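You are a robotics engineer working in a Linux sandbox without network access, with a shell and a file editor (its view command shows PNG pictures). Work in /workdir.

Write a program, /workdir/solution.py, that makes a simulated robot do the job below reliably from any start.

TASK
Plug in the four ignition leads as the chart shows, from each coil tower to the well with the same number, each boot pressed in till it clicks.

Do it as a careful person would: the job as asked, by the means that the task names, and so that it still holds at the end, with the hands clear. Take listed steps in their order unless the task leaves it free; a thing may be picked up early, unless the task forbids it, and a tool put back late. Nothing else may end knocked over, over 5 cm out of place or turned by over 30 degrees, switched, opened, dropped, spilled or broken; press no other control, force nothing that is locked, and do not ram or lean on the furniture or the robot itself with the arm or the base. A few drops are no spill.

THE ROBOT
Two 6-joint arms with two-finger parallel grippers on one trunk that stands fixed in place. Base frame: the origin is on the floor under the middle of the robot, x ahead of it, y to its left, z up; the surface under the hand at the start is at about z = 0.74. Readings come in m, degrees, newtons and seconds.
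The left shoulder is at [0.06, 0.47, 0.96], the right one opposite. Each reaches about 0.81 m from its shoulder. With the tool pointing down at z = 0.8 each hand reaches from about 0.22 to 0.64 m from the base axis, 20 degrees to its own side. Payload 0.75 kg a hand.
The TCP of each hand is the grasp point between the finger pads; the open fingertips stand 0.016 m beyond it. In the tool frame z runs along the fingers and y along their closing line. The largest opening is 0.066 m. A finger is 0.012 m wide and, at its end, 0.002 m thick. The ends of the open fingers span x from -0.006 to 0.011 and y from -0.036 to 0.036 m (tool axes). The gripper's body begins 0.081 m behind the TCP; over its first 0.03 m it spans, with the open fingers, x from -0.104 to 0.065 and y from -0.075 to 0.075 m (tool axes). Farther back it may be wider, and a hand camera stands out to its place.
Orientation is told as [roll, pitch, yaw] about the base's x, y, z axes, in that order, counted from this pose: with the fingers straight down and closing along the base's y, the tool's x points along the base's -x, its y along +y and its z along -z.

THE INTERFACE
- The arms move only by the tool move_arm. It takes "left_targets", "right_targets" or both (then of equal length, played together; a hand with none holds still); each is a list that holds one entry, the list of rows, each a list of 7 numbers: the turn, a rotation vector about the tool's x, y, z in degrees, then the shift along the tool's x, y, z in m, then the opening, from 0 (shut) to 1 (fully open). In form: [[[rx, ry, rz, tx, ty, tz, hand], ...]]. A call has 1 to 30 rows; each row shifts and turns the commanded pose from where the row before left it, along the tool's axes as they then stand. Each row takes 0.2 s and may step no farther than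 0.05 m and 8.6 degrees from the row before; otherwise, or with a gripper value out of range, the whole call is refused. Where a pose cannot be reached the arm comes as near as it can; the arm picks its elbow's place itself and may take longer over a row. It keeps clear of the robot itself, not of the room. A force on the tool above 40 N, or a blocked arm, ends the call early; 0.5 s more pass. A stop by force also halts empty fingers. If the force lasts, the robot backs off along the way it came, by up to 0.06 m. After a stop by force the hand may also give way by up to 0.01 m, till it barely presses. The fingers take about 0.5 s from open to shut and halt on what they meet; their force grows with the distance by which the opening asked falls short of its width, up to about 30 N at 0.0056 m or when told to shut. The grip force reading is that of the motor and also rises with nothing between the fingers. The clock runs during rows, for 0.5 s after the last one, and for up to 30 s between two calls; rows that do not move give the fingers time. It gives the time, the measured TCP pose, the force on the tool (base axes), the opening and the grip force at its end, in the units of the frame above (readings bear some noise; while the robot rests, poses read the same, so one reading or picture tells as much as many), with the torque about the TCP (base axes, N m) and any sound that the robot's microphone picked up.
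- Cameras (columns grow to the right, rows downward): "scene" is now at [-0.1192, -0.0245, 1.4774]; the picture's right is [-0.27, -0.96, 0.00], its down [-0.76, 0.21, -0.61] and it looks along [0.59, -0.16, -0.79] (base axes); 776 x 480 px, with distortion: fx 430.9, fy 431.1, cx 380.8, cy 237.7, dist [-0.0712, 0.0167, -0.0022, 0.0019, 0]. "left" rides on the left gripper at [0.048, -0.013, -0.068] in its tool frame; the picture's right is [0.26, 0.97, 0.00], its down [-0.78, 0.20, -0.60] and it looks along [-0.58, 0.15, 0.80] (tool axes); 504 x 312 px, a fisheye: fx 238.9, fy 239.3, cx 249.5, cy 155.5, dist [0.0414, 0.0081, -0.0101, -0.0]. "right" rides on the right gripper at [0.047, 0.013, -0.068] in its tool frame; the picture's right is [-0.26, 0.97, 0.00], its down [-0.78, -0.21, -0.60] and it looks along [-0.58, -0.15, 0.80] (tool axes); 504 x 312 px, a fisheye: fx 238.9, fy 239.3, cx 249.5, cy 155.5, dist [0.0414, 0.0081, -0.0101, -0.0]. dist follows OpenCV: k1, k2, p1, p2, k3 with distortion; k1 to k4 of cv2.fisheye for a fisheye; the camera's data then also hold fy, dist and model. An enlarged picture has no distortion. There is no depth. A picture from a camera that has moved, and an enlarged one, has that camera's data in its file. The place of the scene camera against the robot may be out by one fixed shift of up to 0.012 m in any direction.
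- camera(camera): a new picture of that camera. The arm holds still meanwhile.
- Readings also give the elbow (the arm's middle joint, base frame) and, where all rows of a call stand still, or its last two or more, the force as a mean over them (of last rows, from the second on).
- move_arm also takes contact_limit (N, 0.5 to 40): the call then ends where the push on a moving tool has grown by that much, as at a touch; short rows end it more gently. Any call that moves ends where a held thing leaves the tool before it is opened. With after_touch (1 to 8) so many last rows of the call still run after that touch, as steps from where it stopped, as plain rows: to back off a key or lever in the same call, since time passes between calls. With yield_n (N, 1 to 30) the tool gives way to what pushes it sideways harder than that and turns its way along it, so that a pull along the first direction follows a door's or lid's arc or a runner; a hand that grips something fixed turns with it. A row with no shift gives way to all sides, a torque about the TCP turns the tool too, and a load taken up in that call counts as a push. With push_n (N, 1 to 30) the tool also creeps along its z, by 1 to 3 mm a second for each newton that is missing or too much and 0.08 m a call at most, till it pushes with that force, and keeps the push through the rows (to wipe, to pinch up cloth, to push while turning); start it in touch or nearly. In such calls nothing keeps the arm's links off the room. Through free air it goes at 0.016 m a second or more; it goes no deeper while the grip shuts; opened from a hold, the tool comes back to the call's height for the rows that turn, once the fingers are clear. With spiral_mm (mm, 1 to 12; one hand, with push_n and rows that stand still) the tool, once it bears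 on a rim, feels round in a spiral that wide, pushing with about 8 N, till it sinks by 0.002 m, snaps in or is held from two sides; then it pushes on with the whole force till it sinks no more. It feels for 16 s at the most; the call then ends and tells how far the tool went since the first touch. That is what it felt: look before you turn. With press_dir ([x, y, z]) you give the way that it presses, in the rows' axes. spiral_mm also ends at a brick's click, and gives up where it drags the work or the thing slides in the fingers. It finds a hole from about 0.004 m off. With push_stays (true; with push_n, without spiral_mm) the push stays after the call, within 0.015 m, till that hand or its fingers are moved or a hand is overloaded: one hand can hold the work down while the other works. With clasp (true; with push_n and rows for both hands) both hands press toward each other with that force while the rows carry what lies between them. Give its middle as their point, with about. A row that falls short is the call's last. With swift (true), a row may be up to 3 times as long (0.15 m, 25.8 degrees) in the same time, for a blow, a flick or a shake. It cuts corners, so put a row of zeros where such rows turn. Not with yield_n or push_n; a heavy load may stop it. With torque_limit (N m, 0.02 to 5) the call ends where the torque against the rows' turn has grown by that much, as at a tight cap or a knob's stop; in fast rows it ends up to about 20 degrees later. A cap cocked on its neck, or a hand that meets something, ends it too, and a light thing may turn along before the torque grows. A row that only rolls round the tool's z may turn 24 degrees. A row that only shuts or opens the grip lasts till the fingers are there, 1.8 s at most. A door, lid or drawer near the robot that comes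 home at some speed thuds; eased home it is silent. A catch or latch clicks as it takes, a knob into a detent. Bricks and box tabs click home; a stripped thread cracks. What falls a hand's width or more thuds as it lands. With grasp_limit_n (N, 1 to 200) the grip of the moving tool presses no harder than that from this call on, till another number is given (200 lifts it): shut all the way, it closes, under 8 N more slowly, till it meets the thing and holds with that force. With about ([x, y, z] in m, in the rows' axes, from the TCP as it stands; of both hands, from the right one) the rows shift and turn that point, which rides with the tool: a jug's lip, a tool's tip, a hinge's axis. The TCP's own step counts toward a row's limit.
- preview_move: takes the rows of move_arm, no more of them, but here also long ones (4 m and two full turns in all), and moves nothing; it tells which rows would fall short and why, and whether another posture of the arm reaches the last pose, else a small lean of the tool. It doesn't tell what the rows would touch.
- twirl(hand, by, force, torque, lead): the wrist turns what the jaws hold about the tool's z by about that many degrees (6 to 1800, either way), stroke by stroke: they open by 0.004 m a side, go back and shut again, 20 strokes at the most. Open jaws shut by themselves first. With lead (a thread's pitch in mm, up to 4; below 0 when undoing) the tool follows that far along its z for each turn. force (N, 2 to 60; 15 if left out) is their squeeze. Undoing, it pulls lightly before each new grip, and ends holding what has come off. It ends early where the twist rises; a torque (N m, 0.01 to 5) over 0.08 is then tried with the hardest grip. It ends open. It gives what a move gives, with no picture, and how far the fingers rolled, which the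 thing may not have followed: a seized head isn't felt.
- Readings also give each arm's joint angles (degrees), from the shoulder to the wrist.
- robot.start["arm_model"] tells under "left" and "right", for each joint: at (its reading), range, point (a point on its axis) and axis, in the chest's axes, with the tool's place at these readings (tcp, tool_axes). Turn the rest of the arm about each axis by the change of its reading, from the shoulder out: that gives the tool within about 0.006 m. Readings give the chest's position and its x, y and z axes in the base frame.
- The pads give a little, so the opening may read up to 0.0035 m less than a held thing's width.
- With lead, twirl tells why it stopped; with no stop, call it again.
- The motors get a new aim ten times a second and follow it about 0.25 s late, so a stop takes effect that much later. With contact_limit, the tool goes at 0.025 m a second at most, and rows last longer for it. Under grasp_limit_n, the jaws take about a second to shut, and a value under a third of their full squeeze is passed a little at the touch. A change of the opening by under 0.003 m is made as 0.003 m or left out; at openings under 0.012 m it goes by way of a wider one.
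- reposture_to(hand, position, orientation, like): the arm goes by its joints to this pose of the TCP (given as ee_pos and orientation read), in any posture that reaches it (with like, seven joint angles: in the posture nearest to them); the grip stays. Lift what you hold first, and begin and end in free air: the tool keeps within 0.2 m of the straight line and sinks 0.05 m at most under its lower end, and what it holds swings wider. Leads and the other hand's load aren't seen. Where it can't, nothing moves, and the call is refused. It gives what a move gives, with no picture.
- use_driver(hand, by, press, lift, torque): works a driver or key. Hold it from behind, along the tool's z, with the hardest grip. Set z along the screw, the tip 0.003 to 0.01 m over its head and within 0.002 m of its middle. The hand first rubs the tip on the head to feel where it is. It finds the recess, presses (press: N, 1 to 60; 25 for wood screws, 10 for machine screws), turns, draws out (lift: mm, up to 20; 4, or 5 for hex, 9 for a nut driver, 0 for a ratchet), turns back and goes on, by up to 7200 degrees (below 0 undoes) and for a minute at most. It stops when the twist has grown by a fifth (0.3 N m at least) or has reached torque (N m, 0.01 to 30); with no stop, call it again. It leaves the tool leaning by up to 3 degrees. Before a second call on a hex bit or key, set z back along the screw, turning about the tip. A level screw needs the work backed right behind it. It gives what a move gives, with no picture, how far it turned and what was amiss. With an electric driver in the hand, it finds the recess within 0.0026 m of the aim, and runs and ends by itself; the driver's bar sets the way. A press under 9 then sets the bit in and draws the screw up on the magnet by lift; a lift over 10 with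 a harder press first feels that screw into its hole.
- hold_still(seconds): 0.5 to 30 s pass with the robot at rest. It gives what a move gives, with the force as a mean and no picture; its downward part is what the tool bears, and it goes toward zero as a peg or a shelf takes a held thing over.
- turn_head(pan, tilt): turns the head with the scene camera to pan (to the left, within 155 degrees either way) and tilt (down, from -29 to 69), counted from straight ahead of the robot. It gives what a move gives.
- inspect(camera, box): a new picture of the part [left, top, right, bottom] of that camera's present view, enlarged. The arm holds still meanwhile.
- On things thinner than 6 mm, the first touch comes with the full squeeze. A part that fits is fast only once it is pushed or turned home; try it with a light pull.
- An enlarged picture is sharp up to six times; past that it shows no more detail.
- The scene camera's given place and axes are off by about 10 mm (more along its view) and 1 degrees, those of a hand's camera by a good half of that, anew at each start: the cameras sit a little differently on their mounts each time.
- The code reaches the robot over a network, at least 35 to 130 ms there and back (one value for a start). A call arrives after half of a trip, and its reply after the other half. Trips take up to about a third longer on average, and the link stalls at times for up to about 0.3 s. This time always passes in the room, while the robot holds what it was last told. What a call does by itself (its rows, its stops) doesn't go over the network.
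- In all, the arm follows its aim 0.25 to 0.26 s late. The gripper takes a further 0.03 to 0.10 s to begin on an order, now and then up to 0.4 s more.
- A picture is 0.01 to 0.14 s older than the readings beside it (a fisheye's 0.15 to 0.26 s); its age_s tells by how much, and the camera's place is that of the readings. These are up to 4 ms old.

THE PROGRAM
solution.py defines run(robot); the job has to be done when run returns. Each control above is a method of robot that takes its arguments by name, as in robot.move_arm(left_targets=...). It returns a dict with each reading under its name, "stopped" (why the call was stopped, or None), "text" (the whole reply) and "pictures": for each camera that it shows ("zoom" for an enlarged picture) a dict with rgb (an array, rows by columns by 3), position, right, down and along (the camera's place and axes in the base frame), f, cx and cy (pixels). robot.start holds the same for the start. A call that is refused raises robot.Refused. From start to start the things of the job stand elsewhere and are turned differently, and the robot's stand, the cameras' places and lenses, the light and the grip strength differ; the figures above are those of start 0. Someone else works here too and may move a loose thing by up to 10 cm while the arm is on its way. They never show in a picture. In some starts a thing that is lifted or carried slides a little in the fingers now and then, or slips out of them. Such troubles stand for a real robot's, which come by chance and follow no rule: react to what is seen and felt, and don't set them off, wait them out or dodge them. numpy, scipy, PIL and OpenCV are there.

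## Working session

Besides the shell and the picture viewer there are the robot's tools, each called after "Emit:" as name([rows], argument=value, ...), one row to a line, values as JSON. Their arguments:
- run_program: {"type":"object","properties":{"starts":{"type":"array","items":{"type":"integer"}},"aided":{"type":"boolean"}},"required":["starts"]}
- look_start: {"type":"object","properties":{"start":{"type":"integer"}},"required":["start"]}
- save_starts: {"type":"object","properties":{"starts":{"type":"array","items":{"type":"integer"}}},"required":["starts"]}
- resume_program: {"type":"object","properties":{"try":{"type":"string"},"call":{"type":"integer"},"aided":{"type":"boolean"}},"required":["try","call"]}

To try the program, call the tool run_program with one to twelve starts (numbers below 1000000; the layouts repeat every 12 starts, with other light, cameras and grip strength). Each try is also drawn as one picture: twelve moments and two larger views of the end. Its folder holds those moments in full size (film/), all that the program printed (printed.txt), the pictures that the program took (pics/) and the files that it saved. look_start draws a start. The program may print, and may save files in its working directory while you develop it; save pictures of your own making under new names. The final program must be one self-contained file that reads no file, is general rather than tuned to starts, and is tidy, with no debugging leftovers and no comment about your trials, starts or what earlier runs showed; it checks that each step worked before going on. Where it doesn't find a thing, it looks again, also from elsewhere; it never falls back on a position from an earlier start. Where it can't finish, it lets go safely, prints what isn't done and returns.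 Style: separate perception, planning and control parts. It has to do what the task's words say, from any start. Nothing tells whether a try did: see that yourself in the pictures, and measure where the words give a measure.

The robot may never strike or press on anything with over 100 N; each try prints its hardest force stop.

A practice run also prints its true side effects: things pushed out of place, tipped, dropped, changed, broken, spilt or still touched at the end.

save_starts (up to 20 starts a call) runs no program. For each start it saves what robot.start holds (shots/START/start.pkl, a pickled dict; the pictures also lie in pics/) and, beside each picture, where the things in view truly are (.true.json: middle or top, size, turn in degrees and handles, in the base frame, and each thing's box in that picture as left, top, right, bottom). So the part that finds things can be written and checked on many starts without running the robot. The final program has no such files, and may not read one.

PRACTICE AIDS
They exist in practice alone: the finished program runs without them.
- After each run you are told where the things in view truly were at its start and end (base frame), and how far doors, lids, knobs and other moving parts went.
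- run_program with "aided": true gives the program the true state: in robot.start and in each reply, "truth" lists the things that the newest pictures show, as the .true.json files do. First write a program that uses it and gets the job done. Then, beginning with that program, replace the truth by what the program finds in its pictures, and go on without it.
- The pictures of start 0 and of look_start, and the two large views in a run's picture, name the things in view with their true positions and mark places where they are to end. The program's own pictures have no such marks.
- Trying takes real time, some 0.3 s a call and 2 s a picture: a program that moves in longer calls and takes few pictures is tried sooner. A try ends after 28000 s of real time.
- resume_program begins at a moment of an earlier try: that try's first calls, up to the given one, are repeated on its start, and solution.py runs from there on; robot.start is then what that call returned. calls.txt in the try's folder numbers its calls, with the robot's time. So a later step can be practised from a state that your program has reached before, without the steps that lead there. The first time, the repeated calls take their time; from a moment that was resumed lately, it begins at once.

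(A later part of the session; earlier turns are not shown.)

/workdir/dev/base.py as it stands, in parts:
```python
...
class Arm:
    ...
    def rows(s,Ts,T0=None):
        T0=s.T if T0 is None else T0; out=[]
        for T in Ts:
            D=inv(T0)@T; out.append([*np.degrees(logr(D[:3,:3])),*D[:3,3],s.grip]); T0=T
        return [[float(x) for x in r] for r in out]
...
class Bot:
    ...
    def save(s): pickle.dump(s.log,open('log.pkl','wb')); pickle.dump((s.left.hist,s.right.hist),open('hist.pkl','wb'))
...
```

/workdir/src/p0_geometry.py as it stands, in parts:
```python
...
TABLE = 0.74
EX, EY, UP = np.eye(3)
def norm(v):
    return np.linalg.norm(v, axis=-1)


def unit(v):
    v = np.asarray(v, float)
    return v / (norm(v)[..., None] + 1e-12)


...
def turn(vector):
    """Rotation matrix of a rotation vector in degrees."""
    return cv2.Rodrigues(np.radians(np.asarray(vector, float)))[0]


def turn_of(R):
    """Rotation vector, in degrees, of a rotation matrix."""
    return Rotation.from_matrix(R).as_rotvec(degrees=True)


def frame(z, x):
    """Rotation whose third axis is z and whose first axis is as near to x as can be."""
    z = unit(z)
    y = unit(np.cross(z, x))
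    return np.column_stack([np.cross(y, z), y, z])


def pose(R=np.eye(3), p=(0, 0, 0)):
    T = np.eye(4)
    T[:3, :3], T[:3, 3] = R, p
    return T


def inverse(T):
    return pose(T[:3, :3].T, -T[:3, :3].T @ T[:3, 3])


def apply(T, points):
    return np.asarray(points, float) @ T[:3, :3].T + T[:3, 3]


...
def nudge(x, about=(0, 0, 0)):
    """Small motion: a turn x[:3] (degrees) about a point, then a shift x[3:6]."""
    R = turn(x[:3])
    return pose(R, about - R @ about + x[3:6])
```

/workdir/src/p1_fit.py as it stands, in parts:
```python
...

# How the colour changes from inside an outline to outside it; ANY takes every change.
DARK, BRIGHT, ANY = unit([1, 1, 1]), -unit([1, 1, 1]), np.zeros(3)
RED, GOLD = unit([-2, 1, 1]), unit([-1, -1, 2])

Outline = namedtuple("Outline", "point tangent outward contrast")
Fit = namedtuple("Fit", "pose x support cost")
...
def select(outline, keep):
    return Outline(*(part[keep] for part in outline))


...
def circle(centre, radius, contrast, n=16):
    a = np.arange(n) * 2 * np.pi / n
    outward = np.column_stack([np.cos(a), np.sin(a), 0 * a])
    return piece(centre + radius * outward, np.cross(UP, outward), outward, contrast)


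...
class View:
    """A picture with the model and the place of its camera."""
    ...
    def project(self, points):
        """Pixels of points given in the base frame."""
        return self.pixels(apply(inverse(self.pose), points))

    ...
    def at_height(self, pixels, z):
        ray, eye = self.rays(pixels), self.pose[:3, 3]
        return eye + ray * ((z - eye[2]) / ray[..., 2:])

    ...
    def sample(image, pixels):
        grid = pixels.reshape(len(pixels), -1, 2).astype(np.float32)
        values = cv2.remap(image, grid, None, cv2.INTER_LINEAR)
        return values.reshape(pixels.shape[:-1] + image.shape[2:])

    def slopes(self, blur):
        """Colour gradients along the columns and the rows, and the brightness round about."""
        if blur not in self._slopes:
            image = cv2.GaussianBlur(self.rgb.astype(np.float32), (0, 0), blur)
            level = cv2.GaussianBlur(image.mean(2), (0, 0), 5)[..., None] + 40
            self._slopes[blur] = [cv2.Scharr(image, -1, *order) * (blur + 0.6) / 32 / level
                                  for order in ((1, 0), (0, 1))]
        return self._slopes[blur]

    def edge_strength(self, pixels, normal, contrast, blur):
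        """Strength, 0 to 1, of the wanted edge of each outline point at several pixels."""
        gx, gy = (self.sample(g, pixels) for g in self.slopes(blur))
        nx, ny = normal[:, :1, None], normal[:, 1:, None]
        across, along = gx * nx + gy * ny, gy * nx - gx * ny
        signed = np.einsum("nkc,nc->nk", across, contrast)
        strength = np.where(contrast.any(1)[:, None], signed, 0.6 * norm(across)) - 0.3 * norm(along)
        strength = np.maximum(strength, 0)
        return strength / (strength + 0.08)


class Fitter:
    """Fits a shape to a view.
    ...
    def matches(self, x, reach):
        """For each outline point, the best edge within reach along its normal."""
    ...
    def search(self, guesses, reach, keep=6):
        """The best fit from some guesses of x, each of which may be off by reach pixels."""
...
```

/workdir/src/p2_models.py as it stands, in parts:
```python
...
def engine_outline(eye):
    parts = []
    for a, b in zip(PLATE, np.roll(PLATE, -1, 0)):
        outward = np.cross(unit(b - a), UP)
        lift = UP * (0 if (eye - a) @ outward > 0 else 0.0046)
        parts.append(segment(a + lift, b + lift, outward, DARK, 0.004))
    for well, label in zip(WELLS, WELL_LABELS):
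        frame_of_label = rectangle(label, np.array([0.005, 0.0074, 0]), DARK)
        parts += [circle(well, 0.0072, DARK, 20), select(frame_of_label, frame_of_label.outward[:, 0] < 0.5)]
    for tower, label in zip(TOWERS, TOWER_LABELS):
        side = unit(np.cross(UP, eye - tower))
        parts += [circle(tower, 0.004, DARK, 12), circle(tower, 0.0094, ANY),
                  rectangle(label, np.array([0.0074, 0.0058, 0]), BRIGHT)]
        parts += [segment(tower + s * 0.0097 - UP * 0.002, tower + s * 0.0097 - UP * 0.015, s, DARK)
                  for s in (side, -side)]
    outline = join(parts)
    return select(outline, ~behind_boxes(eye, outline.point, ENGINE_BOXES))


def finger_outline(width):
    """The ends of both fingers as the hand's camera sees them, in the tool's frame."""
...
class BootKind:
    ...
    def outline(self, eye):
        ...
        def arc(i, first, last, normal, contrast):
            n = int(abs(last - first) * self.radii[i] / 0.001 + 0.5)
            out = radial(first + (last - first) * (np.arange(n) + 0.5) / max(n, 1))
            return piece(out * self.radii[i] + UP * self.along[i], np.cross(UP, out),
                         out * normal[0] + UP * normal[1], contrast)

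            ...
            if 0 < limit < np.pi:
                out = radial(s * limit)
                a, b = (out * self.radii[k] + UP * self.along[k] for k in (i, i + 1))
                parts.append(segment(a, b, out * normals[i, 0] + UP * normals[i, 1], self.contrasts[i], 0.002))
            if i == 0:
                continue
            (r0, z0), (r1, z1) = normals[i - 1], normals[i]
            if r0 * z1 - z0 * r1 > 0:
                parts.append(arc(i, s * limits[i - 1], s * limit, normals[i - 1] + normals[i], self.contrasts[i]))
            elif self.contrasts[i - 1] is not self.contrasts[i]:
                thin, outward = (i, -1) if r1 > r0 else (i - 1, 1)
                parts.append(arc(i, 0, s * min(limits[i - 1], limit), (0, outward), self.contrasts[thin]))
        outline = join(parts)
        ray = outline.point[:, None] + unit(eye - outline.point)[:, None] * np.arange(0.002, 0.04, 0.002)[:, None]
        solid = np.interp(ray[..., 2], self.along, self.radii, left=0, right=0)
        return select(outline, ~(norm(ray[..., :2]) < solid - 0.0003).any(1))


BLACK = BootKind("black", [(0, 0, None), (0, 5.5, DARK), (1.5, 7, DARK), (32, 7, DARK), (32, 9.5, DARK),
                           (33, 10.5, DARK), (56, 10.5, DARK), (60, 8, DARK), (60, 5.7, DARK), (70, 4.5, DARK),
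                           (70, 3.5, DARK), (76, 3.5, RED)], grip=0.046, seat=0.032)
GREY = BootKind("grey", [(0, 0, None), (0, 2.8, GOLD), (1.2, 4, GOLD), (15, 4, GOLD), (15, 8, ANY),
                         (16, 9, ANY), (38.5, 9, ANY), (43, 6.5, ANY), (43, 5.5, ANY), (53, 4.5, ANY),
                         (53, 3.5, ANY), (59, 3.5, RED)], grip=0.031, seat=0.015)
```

```bash
cd /workdir; ls src runs | head -50
cat > src/p3_find.py <<'E'
# ======================================================================================
# Perception: finding things in pictures
# ======================================================================================

def ramp(value, zero, one):
    return np.clip((value - zero) / (one - zero), 0, 1)


def colour_maps(view):
    """How red, black, grey and golden each pixel is, with the pale table taken as white."""
    pixels = view.smooth[::4, ::4].reshape(-1, 3)
    white = np.median(pixels[pixels.min(1) > np.percentile(pixels.min(1), 70)], 0)
    r, g, b = np.moveaxis((view.smooth + 6) / (white + 6), -1, 0)
    red = ramp(r / np.maximum(g, b), 1.6, 2.4) * ramp(r, 0.12, 0.25)
    black = ramp(np.maximum(r, g), 0.45, 0.28) * (1 - red)
    grey = ramp(b / r, 0.95, 1.08) * ramp(g, 0.15, 0.3) * ramp(g, 1.0, 0.88)
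    gold = ramp(b / g, 0.75, 0.55) * ramp(g / r, 0.5, 0.65) * ramp(r, 0.2, 0.35)
    maps = dict(red=red, black=black, grey=grey, gold=gold, no_black=1 - black, no_grey=1 - grey)
    return {name: m.astype(np.float32) for name, m in maps.items()}


# Patches of a boot and its surroundings: a colour, the distances from the tip and from the axis in mm.
PATCHES = {
    BLACK: [("red", (73, 77, 81), (0,)), ("black", (36, 44, 52), (-7, 0, 7)), ("black", (4, 12, 20, 28), (-3, 3)),
            ("black", (58, 62, 66), (0,)), ("no_black", (6, 14, 22), (-13, 13))],
    GREY: [("red", (56, 60, 64), (0,)), ("grey", (19, 27, 35), (-5, 0, 5)), ("gold", (3, 7, 11), (-2, 0, 2)),
           ("grey", (41, 45, 49), (0,)), ("no_grey", (4, 9), (-9, 9))],
}


def spot_boots(view, kind, locate, axes, count):
    """Rough poses of boots that continue a red cable.

    locate(pixels) gives the points in space at which cable seen at these pixels may lie, and
    axes are the directions from the tip to the cable that are tried.
    """
    maps = colour_maps(view)
    ends = locate(np.argwhere(maps["red"] > 0.7)[:, ::-1].astype(float))
    ends = ends[np.unique(np.round(ends / 0.003), axis=0, return_index=True)[1]][:20000]
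    if not len(ends):
        return []
    tips, scores = [], []
    for axis in axes:
        tip = ends - axis * (kind.length + 0.002)
        side = unit(np.cross(axis, tip - view.pose[:3, 3]))
        score = 1
        for colour, along, across in PATCHES[kind]:
            s, d = np.array(list(itertools.product(along, across))).T[..., None] / 1000
            score = score * view.sample(maps[colour], view.project(tip[:, None] + s * axis + d * side[:, None])).mean(1)
        tips.append(tip)
        scores.append(score)
    tips, scores, found = np.array(tips), np.array(scores), []
    middles = view.project(tips + np.asarray(axes)[:, None] * kind.length / 2)
    while len(found) < count and scores.max() > 0.05:
        i, j = np.unravel_index(scores.argmax(), scores.shape)
        found.append(pose(frame(axes[i], view.pose[:3, 2]), tips[i, j]))
        scores[norm(middles - middles[i, j]) < 0.015 * view.focal[0] / norm(tips[i, j] - view.pose[:3, 3])] = 0
    return found


def fit_boot(view, kind, guess, spread, hidden=None):
    """Refines a boot's pose; spread is that of its turns about x and y and of its shifts."""
    middle = UP * kind.length / 2
    fitter = Fitter(view, kind.outline, lambda x: guess @ nudge(np.insert(x, 2, 0), middle), spread, hidden)
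    return fitter.search([np.zeros(5)], 6)


def lying_boots(view, kind, table, within, hidden=None, spread=0.002):
    """Poses of the boots of a kind that lie on a table of that height, where within(points) holds."""
    def locate(pixels):
        points = view.at_height(pixels, table + kind.radius)
        return points[within(points)]

    boots = []
    for guess in spot_boots(view, kind, locate, [turn(UP * a) @ EX for a in np.arange(0, 360, 7.5)], 8):
        guess = pose(frame(guess[:3, 2], UP), guess[:3, 3])
        fit = fit_boot(view, kind, guess, [8, 3, spread, 0.006, 0.006], hidden)
        if fit.support > 0.4 and all(norm(fit.pose[:3, 3] - b[:3, 3]) > 0.012 for b in boots):
            boots.append(fit.pose)
    return boots


def find_engine(view):
    """The engine's pose in a picture of the whole table."""
    fitter = Fitter(view, engine_outline, lambda x: pose(turn(UP * x[2]), [0.54 + x[0], x[1], TABLE]), [0.1, 0.1, 15])
    return fitter.search([(0, y, a) for y in (-0.12, 0, 0.12) for a in np.arange(-18, 19, 6)], 36)


def fit_engine(view, guess, degrees, metres, hidden=None):
    """Refines the engine's pose where the camera may be off by about so much."""
    eye, along = apply(inverse(guess), view.pose[:3, 3]), guess[:3, :3].T @ view.pose[:3, 2]
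    fitter = Fitter(view, engine_outline, lambda x: guess @ nudge(x, eye), [degrees] * 3 + [metres] * 3, hidden)
    steps = (-1.3, 0, 1.3) if metres > 0.005 else (0,)
    reach = 2 * view.focal[0] * np.hypot(np.radians(degrees), metres / norm(eye))
    return fitter.search([np.r_[along * a * degrees, along * d * metres] for a in steps for d in steps],
                         int(np.clip(reach, 10, 56)))


def fit_fingers(view, tool, width):
    """The pose of the tool that agrees with where its open fingers are seen."""
    outline, eye = finger_outline(width), apply(inverse(tool), view.pose[:3, 3])
    fitter = Fitter(view, lambda _: outline, lambda x: tool @ nudge(x, eye), [0.3, 0.3, 0.6, 0.005, 0.005, 0.005])
    return fitter.search([np.r_[0, 0, 0, unit(eye) * d] for d in (-0.008, 0, 0.008)], 40)


E
cat > dev/vis.py <<'E'
import pickle,time,sys,glob
for f in sorted(glob.glob('/workdir/src/p[0-5]*.py')): exec(open(f).read())
np.set_printoptions(precision=1,suppress=True,linewidth=220)
R0=np.diag([-1.,1,-1])
def rot_of(o): return Rotation.from_euler('xyz',o,degrees=True).as_matrix()@R0
def load(run): return pickle.load(open(sorted(glob.glob(f'/workdir/runs/{run}*'))[0]+'/log.pkl','rb'))
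def draw(im,v,shape,T,k=1,hidden=None):
    F=Fitter(v,shape,lambda x:T,[1],hidden); m=F.matches(np.zeros(1),2)
    if m is None: return im
    for p,d,s in zip(m[1],m[3],m[4]):
        cv2.circle(im,tuple(int(c) for c in np.round(((p+.5)*k-.5)*16)),14,(0,255,0) if s*np.exp(-(d/1.5)**2)>0.25 else (255,0,255),-1,cv2.LINE_AA,4)
    return im
def big(v,k): return cv2.resize(v.rgb,None,fx=k,fy=k,interpolation=cv2.INTER_CUBIC).copy()
def sheet(ims,cols,W,path='/workdir/tmp/a.png',asp=.62):
    from PIL import Image
    H=int(W*asp); M=Image.new('RGB',(W*cols,H*((len(ims)+cols-1)//cols)))
    for i,a in enumerate(ims):
        im=Image.fromarray(a); k=min(W/im.width,H/im.height); M.paste(im.resize((int(im.width*k),int(im.height*k)),Image.LANCZOS),((i%cols)*W,(i//cols)*H))
    M.save(path)
E
cat > dev/t5.py <<'E'
exec(open('/workdir/dev/vis.py').read())
ims=[]; ENG=[]
for st in range(12,24):
    log=load(f'014_start{st}'); t=time.time()
    f=find_engine(View(log[0]['pic'])); v=View(log[1]['pic']); g=fit_engine(v,f.pose,1,.01); E=g.pose
    level=pose(turn(UP*turn_of(E[:3,:3])[2]),f.pose[:3,3]); corr=level@inverse(E); ENG.append(level)
    print(st,'eng',f.pose[:3,3]*1000,turn_of(E[:3,:3]),round(f.support,2),round(g.support,2),(E[:3,3]-f.pose[:3,3])*1000,end=' ')
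    for e in log[4:]:
        k=e['cam']; l=e['last']; h=fit_fingers(View(e['pic']),pose(rot_of(l[k+'_orientation']),l[k+'_ee_pos']),l[k+'_gripper_width']); print(k,h.x[3:]*1000,round(h.support,2),end=' ')
    print()
    for e in log[2:4]:
        v=View(e['pic']); v.pose=corr@v.pose; im=big(v,1); s=''
        for kind,nm in((GREY,'short'),(BLACK,'long')):
            B=lying_boots(v,kind,TABLE,lambda p:(p[:,0]>.2)&(p[:,0]<.75)&(abs(p[:,1])<.6))
            for T in B:
                c=apply(T,UP*kind.length/2); d=min((c-np.array(t['centre']) for t in log[0]['truth'] if t['name'].startswith(nm)),key=norm)
                draw(im,v,kind.outline,T); s+=f' {kind.name[0]}{d*1000}'
        ims.append(im); print('   ',s)
pickle.dump(ENG,open('/workdir/tmp/engs.pkl','wb'))
sheet([ims[i] for i in(7,8,10,11,12,21)],3,660)
E
time python3 dev/t5.py
```

```text
runs:
002_start0
003_start0
004_start0
005_start0
005_start1
005_start5
006_start0
007_start0
008_start0
008_start6
009_start0
010_start0
011_start0
012_start0
013_start0
013_start8
014_start12
014_start13
014_start14
014_start15
014_start16
014_start17
014_start18
014_start19
014_start20
014_start21
014_start22
014_start23

src:
p0_geometry.py
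p1_fit.py
p2_models.py
12 eng [562.5 -86.6 740. ] [0.2 0.4 0. ] 0.67 0.74 [ 1.9 -1.2 -4.3] left [-10.9   1.1   5.8] 0.65 right [-5.6  3.9 10.7] 0.8 
     b[-0.2 13.8 -1.9] b[-1.5 13.6 -0.3]
     b[-0.5 13.5 -1.4] b[-1.3 13.9 -0.2]
13 eng [488.5 -48.4 740. ] [0.3 0.8 0.1] 0.69 0.77 [  6.2  -0.9 -11.1] left [ 2.8 -7.1 -7.2] 0.82 right [-4.6  1.4  6. ] 0.7 
     b[-25.2   1.3  -0.2] b[-25.6   2.   -0.3] b[ 133.4 -115.1    1. ]
     b[-24.6   1.7  -1.2] b[-25.3   2.5  -0.4]
14 eng [566.  -92.7 740. ] [-0.7  0.5  0.8] 0.71 0.78 [-6.8 -0.8  5.7] left [3.5 3.3 1.9] 0.67 right [-2.4  4.  -7.4] 0.74 
     b[-0.6  5.8 -0.4] b[-1.1  8.4 -1.4]
     b[ 5.   5.7 -0.8] b[ 6.   8.1 -0.2]
15 eng [516.6  -6.8 740. ] [-0.7 -0.3  0.5] 0.59 0.79 [-17.6  -2.3  21.2] left [-2.5  2.7  3.4] 0.74 right [1.7 0.2 0.3] 0.56 
     g[ 1.4 -8.  -0.1] g[ 0.3 -7.3  0.2] b[ 1.3 -8.   0.2] b[ 0.8 -7.1 -0. ]
     g[ 4.8 -7.2 -0.2] g[ 4.  -7.1 -0.2] b[ 3.5 -7.1  0.3] b[ 4.6 -6.8  0.2]
16 eng [588.1 -46.1 740. ] [-0.1 -0.2  1. ] 0.55 0.79 [-23.6   0.6  25.7] left [-4.7 -4.1  3.7] 0.83 right [-0.2 -0.2 -3.3] 0.72 
     b[21.6  0.8  0.3] b[20.2  4.5 -0.7]
     b[25.5  1.  -0.2] b[29.6  4.8 -1.1]
17 eng [524.2 -94.  740. ] [-0.6 -0.   1.4] 0.69 0.8 [-9.6 -0.3 10.8] left [ 4.   4.  -5.1] 0.73 right [ 7.5  6.1 -8.1] 0.81 
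     g[ 6.7  2.3 -0. ] b[ 4.2  5.9 -0.1] b[ 9.   2.9 -3.5]
     g[14.1  1.7 -0.5] g[16.4  8.5 -0.2] b[14.1  2.7 -0.8] b[15.4  8.8 -0.1]
18 eng [491.  -49.1 740. ] [0.4 0.7 0. ] 0.75 0.79 [-4.5 -0.2  3.1] left [-4.   1.2  9.6] 0.71 right [-1.   2.8 -5.6] 0.8 
     g[-22.3   0.5  -0.6] g[-22.7   0.7  -0.7] b[-22.5   1.1  -0.1] b[-22.    1.2  -0.7]
     g[-23.5   2.    0.1] g[-22.9   1.3  -0.1] b[-22.9   1.   -0.6] b[-22.5   1.4   0.1]
19 eng [526.5   2.4 740. ] [ 0.4  0.  -0.2] 0.67 0.79 [-12.1   0.1  13.9] left [-3.9  0.5  1.8] 0.78 right [4.9 2.3 5.2] 0.77 
     g[13.6  2.5 -0.1] g[13.4  3.3 -0.6] b[13.1  2.4  0.1] b[12.9  2.6 -0.4]
     g[12.4  3.1 -0.3] b[11.9  1.9 -1. ] b[11.9  3.3  0.2]
20 eng [551.7  49.2 740. ] [-0.4  0.7  0. ] 0.72 0.77 [-5.7 -1.5  4.2] left [-5.5 -1.6  3.8] 0.75 right [0.6 4.8 2.5] 0.69 
     b[-11.7  -0.8  -1.3] b[-11.1  -0.8  -1.6]
     b[-11.2  -0.8  -1.1] b[-12.3  -0.8  -0.3]
21 eng [517.2  -0.9 740. ] [-0.2 -0.8  0.3] 0.67 0.75 [-7.3 -1.1  9.6] left [ 4.2  5.3 -3.1] 0.73 right [ 8.7 -2.6 -9.2] 0.55 
     b[ 2.2 -0.5 -0.9] b[ 2.4 -1.6 -0.2]
     b[ 5.3 -2.  -1.3] b[ 5.  -1.4 -0.3]
22 eng [561.5  40.6 740. ] [-0.7  0.3 -0.1] 0.68 0.75 [-0.2 -1.5 -2.2] left [-4.6  0.2 -3.4] 0.8 right [-7.8  0.6 10.1] 0.59 
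     b[ -1.9 -10.   -0.3] b[-2.1 -8.7 -0.9]
     b[-1.6 -9.2 -1.7] b[-1.6 -9.7 -1.3]
23 eng [571.3  47.1 740. ] [-0.8  0.3 -0.4] 0.65 0.77 [-13.4  -3.3  13.9] left [-0.5 -0.4  4.1] 0.82 right [ 3.6 -7.2 -1.3] 0.68 
     g[ 8.6 -2.9 -0.3] b[ 8.4 -3.3  0.1] b[ 9.2 -2.6 -0.8]
     b[ 7.1 -2.1 -0.9] b[ 6.3 -3.2 -0.9]
real	0m53.503s
user	0m51.821s
sys	0m4.164s
```

View /workdir/tmp/a.png

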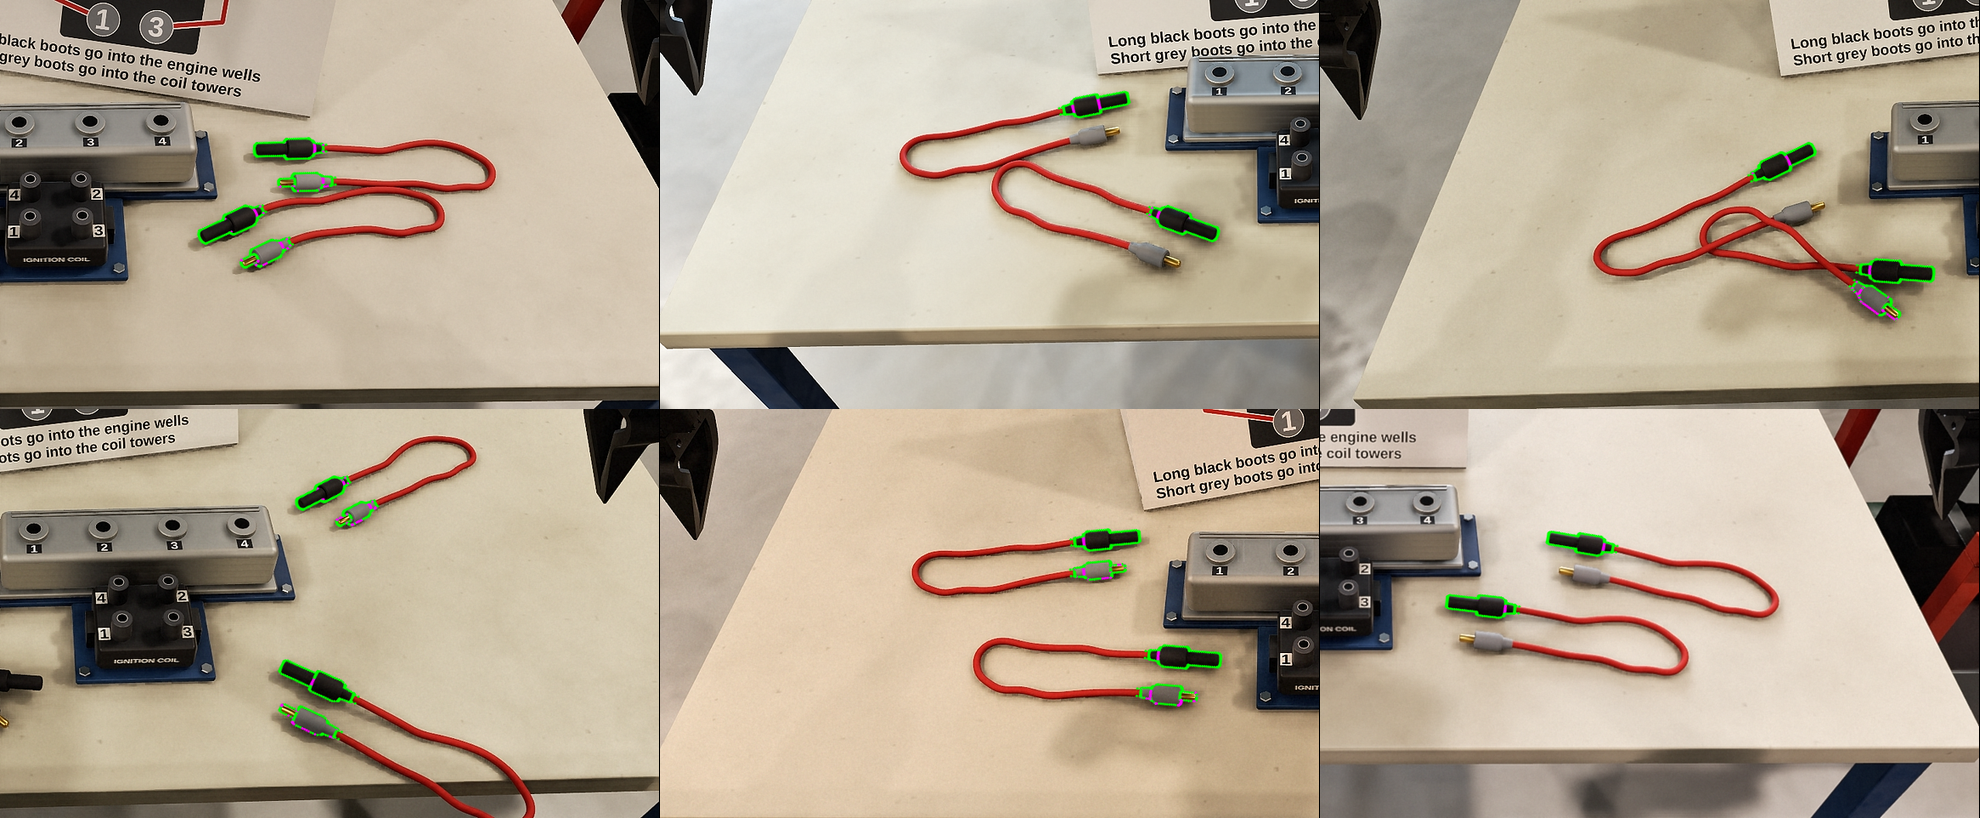

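```bash
cd /workdir; cat > dev/t6.py <<'E'
exec(open('/workdir/dev/vis.py').read())
ims=[]
for st in (12,13,16,20,21,22):
    log=load(f'014_start{st}'); v=View(log[2]['pic']); m=colour_maps(v)
    px=v.smooth[::4,::4].reshape(-1,3); white=np.median(px[px.min(1)>np.percentile(px.min(1),70)],0); print(st,white)
    t=[t for t in log[0]['truth'] if t['name'].startswith('short')][1]; u,w=v.project(t['centre']).astype(int)
    sl=np.s_[w-40:w+40,u-64:u+64]
    ims+=[v.rgb[sl],(np.dstack([m['red'],m['gold'],m['grey']])[sl]*255).astype('uint8')]
sheet(ims,4,480)
E
python3 dev/t6.py
```

```text
12 [224.4 219.7 205.6]
13 [224.5 211.6 194.9]
16 [229.8 226.4 213.5]
20 [244.9 245.3 233.6]
21 [203.8 199.1 186.6]
22 [238.  227.2 214.4]
```

View /workdir/tmp/a.png

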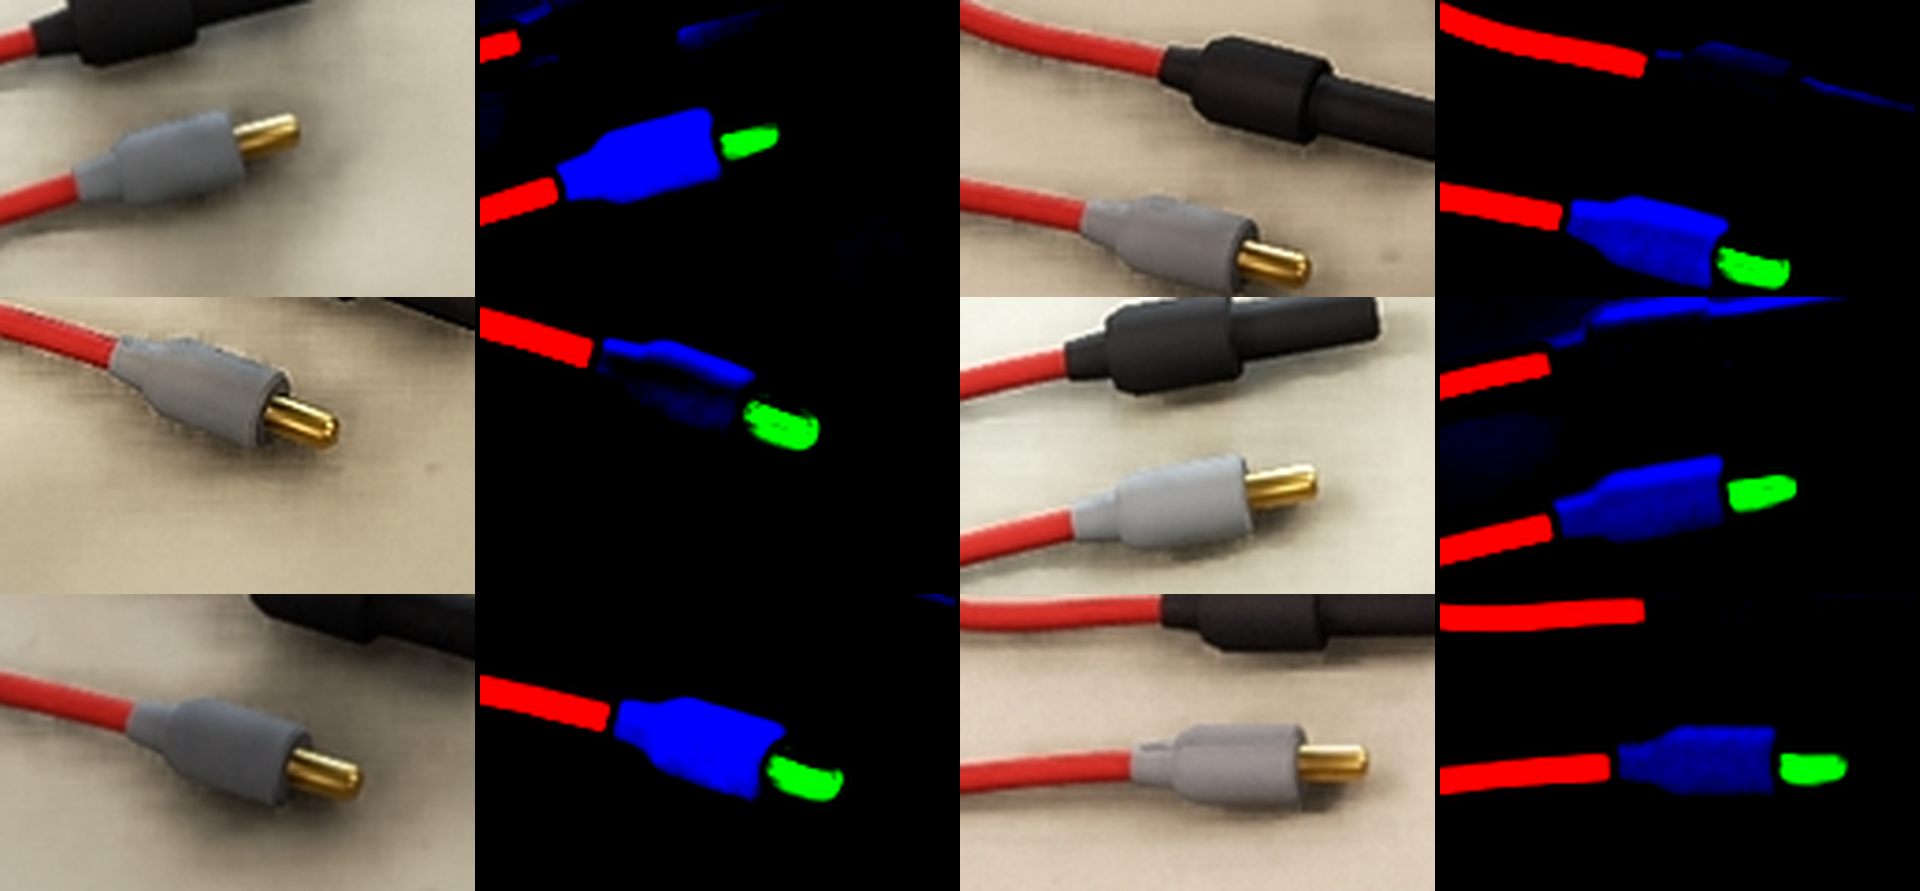

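```bash
cd /workdir; sed -i 's/RED, GOLD = unit(\[-2, 1, 1\]), unit(\[-1, -1, 2\])/RED, GOLD = unit([-1, 1, 1]), unit([0, 1, 3])/' src/p1_fit.py
sed -i 's/grey = ramp(b \/ r, 0.95, 1.08) \* ramp(g, 0.15, 0.3) \* ramp(g, 1.0, 0.88)/grey = ramp(b \/ r, 0.8, 1.0) * ramp(g, 0.15, 0.3) * ramp(g, 1.0, 0.85)/; s/("grey", (41, 45, 49), (0,)), ("no_grey", (4, 9), (-9, 9))\]/("grey", (41, 45, 49), (0,))]/; s/, no_grey=1 - grey//' src/p3_find.py
cat > dev/t7.py <<'E'
exec(open('/workdir/dev/vis.py').read())
D={GREY:[],BLACK:[]}
for st in range(12,24):
    log=load(f'014_start{st}'); f=find_engine(View(log[0]['pic'])); E=fit_engine(View(log[1]['pic']),f.pose,1,.01).pose
    corr=pose(turn(UP*turn_of(E[:3,:3])[2]),f.pose[:3,3])@inverse(E); s=''
    for e in log[2:4]:
        v=View(e['pic']); v.pose=corr@v.pose
        for kind in D:
            def loc(px): p=v.at_height(px,TABLE+kind.radius); return p[(p[:,0]>.2)&(p[:,0]<.75)&(abs(p[:,1])<.6)]
            for g in spot_boots(v,kind,loc,[turn(UP*a)@EX for a in np.arange(0,360,7.5)],8):
                h=fit_boot(v,kind,pose(frame(g[:3,2],UP),g[:3,3]),[8,3,.002,.006,.006]); s+=f' {kind.name[0]}{h.support:.2f}'
                if h.support>.3: D[kind].append((v,h.pose))
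    print(st,s)
ims=[]
for kind in D:
    for v,T in D[kind][::4][:12]:
        u,w=v.project(apply(T,UP*kind.length/2)).astype(int); ims.append(draw(big(v,4),v,kind.outline,T,4)[4*w-140:4*w+140,4*u-226:4*u+226])
sheet(ims,4,452)
E
python3 dev/t7.py
```

```text
12  g0.35 g0.31 b0.72 b0.76 g0.36 g0.39 b0.77 b0.77 b0.14
13  g0.38 g0.38 b0.80 b0.80 b0.41 b0.30 g0.33 g0.36 b0.80 b0.79 b0.28 b0.30 b0.21 b0.35 b0.40 b0.80
14  g0.42 g0.42 b0.79 b0.78 g0.44 g0.35 b0.80 b0.80
15  g0.43 g0.45 b0.82 b0.82 g0.46 g0.46 b0.78 b0.80 b0.36 b0.33 b0.35 b0.30 b0.33 b0.28
16  g0.39 g0.40 b0.81 b0.72 g0.37 g0.37 b0.80 b0.81
17  g0.49 g0.45 g0.20 b0.78 b0.80 b0.37 b0.23 g0.50 g0.47 b0.81 b0.80 b0.25 b0.20 b0.25 b0.24
18  g0.46 g0.46 b0.81 b0.80 g0.46 g0.42 b0.82 b0.81
19  g0.45 g0.45 b0.79 b0.81 b0.37 b0.35 b0.23 b0.29 b0.35 b0.38 g0.44 g0.44 b0.77 b0.80 b0.39
20  g0.34 g0.33 b0.72 b0.79 g0.39 g0.32 b0.78 b0.79 b0.23 b0.23 b0.17 b0.17 b0.24 b0.23
21  g0.31 g0.33 b0.79 b0.79 b0.28 g0.36 g0.34 b0.78 b0.77
22  g0.37 g0.39 b0.77 b0.77 g0.30 g0.32 b0.77 b0.69 b0.20 b0.25 b0.21 b0.22 b0.20 b0.23
23  g0.45 g0.43 b0.80 b0.80 g0.45 g0.47 b0.80 b0.81 b0.25 b0.20 b0.19 b0.28 b0.22 b0.23
```

View /workdir/tmp/a.png

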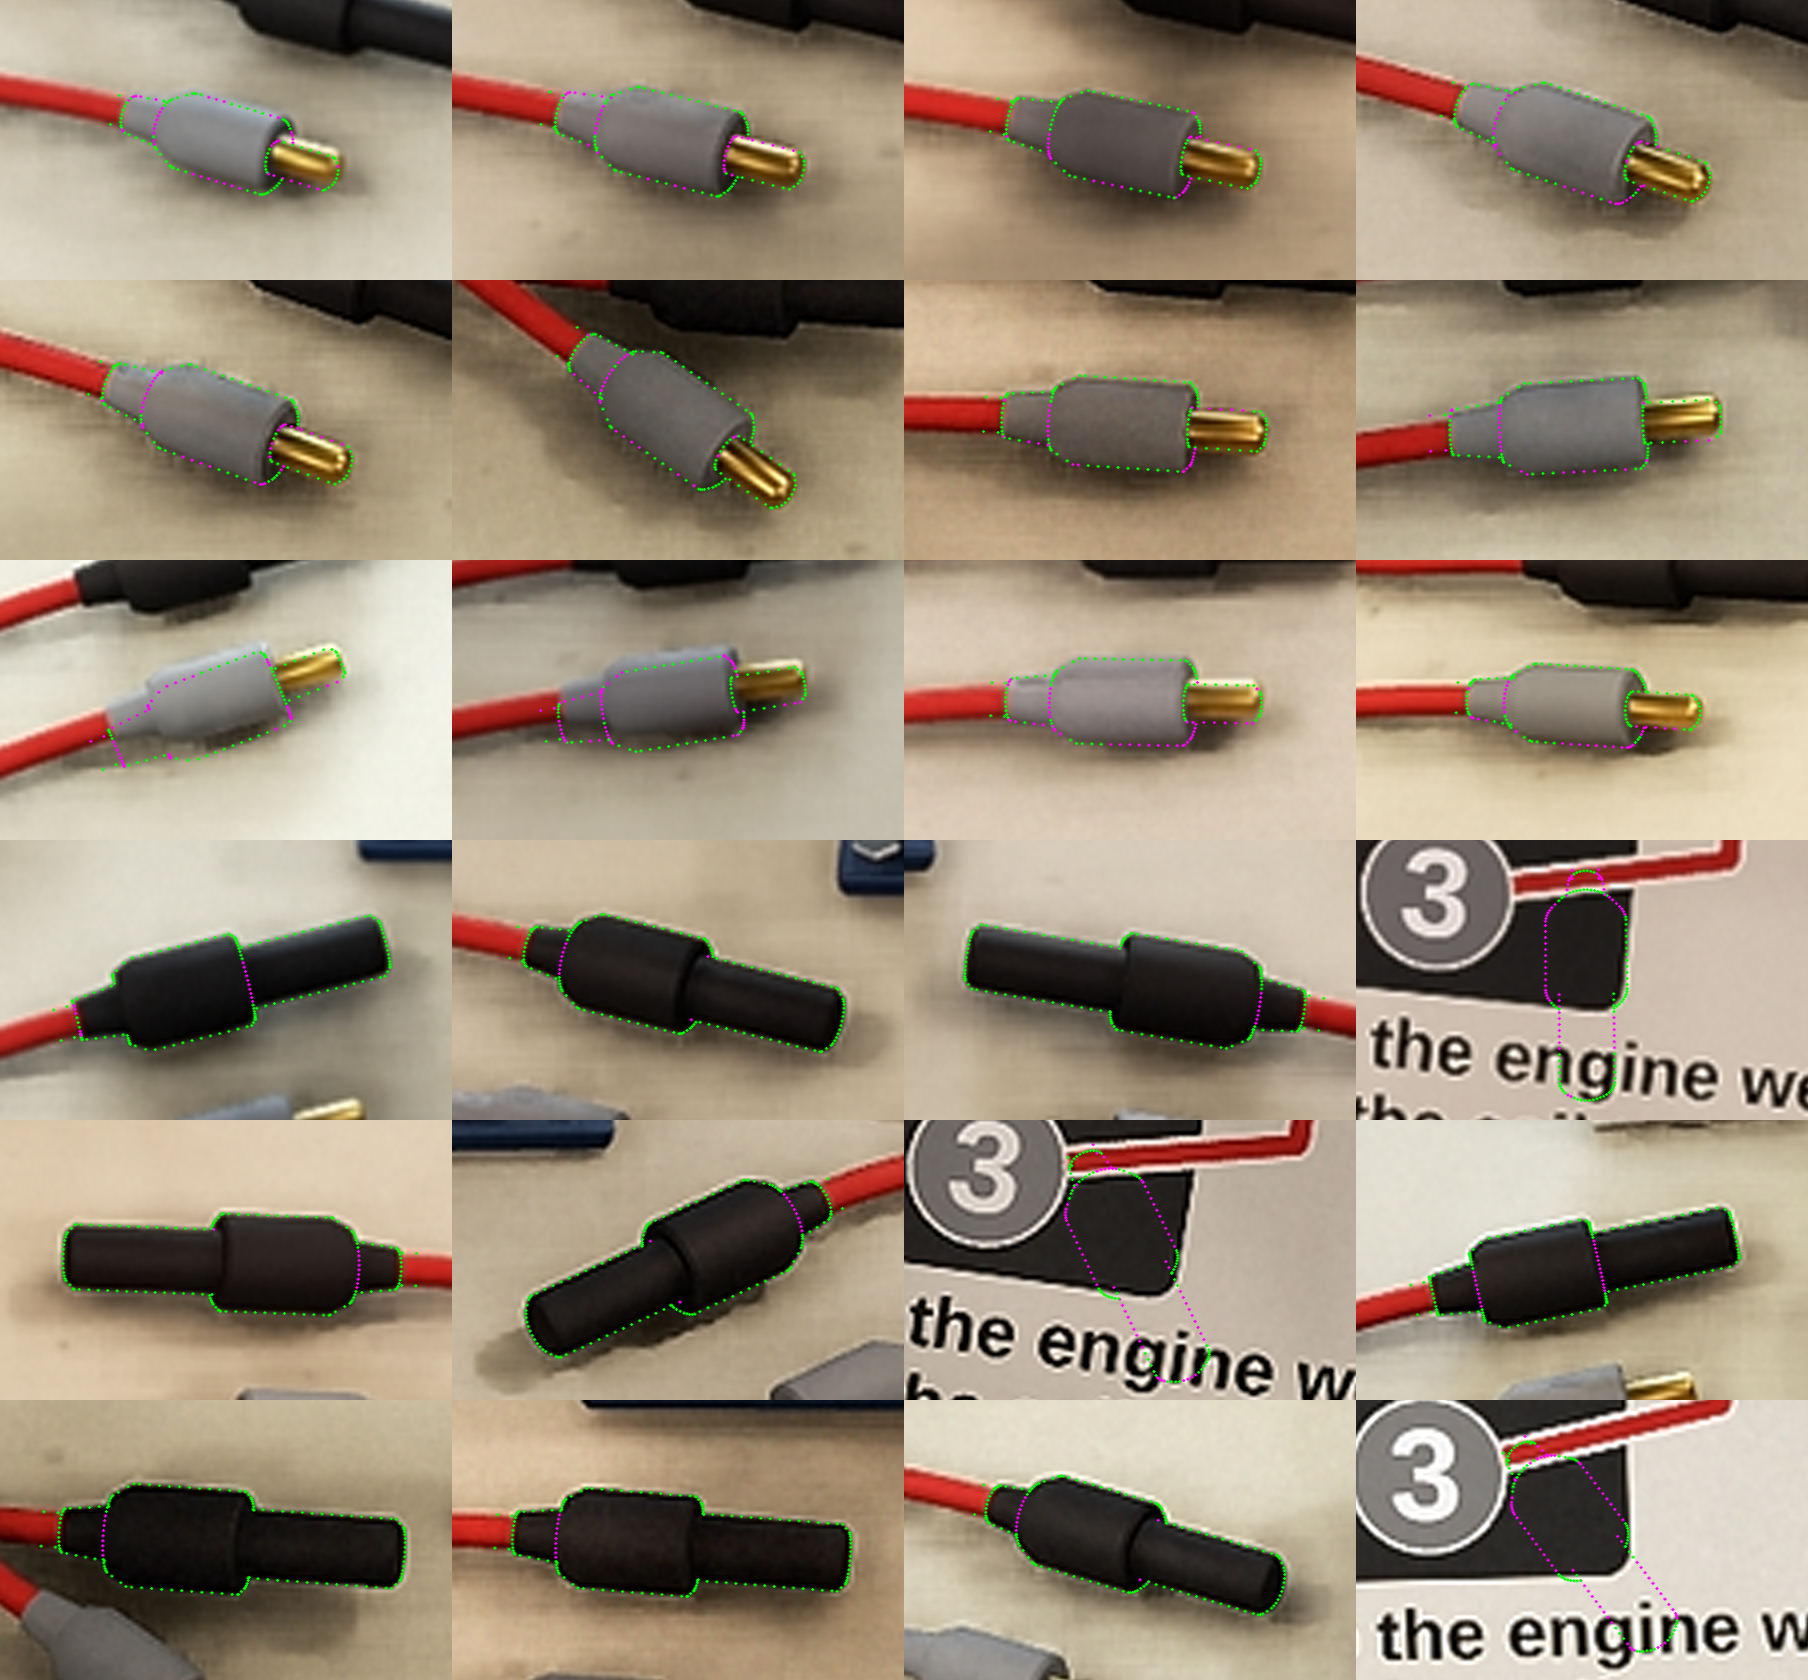

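```bash
cd /workdir; python3 - <<'E'
s=open('src/p1_fit.py').read()
a=s.index('# How the colour'); b=s.index('Outline = named')
s=s[:a]+'''# How brightness, redness and yellowness change from inside an outline to outside it.
DARK, BRIGHT, BLUE = np.array([[1.7, 0, 0], [-1.7, 0, 0], [1.2, 0, 0.4]])
RED, GOLD, ANY = np.array([[0, -0.6, 0], [0, 0, -0.8], [0, 0, 0]])

'''+s[b:]
a=s.index('    def slopes'); b=s.index('    def edge_strength')
s=s[:a]+'''    def slopes(self, blur):
        """Gradients of brightness, redness and yellowness along the columns and the rows."""
        if blur not in self._slopes:
            r, g, b = cv2.split(cv2.GaussianBlur(self.rgb.astype(np.float32), (0, 0), blur))
            light = (r + g + b) / 3
            image = cv2.merge([light, np.log((r + 25) / (g + 25)), np.log((g + 25) / (b + 25))])
            gain = np.full_like(image, (blur + 0.6) / 32)
            gain[..., 0] /= cv2.GaussianBlur(light, (0, 0), 5) + 40
            self._slopes[blur] = [cv2.Scharr(image, -1, *order) * gain for order in ((1, 0), (0, 1))]
        return self._slopes[blur]

'''+s[b:]
a=s.index('        across, along = gx'); b=s.index('        return strength / (strength')
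s=s[:a]+'''
        def change(slope):
            return np.where(contrast.any(1)[:, None], np.einsum("nkc,nc->nk", slope, contrast),
                            norm(slope * [1.2, 1, 2]))

        strength = np.maximum(change(gx * nx + gy * ny) - 0.3 * np.abs(change(gy * nx - gx * ny)), 0)
'''+s[b:]
open('src/p1_fit.py','w').write(s)
s=open('src/p2_models.py').read()
s=s.replace("outward, DARK, 0.004))","outward, BLUE, 0.004))")
a=s.index('        ray = outline.point[:, None]'); b=s.index('BLACK = BootKind')
s=s[:a]+'''        # Leave out what the boot itself hides and what is seen against the same material.
        steps = np.arange(-0.021, 0.04, 0.002)
        ray = outline.point[:, None] + unit(eye - outline.point)[:, None] * steps[:, None]
        inside = norm(ray[..., :2]) < np.interp(ray[..., 2], self.along, self.radii, left=0, right=0) - 0.0003
        material = np.array(self.contrasts)[np.searchsorted(self.along[1:-1], ray[..., 2])]
        same = (material == outline.contrast[:, None]).all(-1)
        return select(outline, ~(inside & (same | (steps > 0.002))).any(1))


'''+s[b:]
s=s.replace("""                parts.append(arc(i, s * limits[i - 1], s * limit, normals[i - 1] + normals[i], self.contrasts[i]))""","""                parts.append(arc(i, s * limits[i - 1], s * limit, normals[i - 1] + normals[i], self.contrasts[i]))""")
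open('src/p2_models.py','w').write(s)
E
sed -i 's/if h.support>.3: D/if h.support>(.25 if kind is GREY else .55): D/; s/D\[kind\]\[::4\]\[:12\]/(D[kind][::3][:16] if kind is GREY else D[kind][:4])/' dev/t7.py; python3 dev/t7.py
```

```text
12  g0.49 g0.50 b0.78 b0.81 g0.47 g0.51 b0.82 b0.82 b0.13
13  g0.54 g0.49 b0.86 b0.85 b0.33 b0.33 g0.50 g0.52 b0.84 b0.84 b0.30 b0.35 b0.21 b0.37 b0.84 b0.30
14  g0.55 g0.51 b0.85 b0.82 g0.52 g0.50 b0.85 b0.86
15  g0.55 g0.55 b0.88 b0.87 g0.57 g0.54 b0.85 b0.87 b0.37 b0.30 b0.35 b0.32 b0.36 b0.87
16  g0.56 g0.53 b0.87 b0.84 g0.53 g0.52 b0.86 b0.86 b0.86
17  g0.60 g0.53 g0.23 b0.85 b0.86 b0.32 b0.25 g0.58 g0.59 b0.83 b0.87 b0.25 b0.28 b0.23 b0.20
18  g0.57 g0.56 b0.87 b0.86 g0.57 g0.57 b0.87 b0.88
19  g0.57 g0.57 b0.86 b0.86 b0.40 b0.38 b0.36 b0.29 b0.36 b0.37 g0.57 g0.52 b0.83 b0.86 b0.44
20  g0.47 g0.48 b0.83 b0.84 g0.50 g0.47 b0.84 b0.84 b0.24 b0.26 b0.15 b0.21 b0.27 b0.26
21  g0.46 g0.54 b0.83 b0.84 b0.27 g0.52 g0.47 b0.83 b0.82
22  g0.47 g0.48 b0.82 b0.82 g0.48 g0.45 b0.81 b0.78 b0.22 b0.27 b0.24 b0.24 b0.26 b0.26
23  g0.52 g0.53 b0.86 b0.86 g0.56 g0.56 b0.86 b0.86 b0.27 b0.24 b0.23 b0.29 b0.24 b0.25
```

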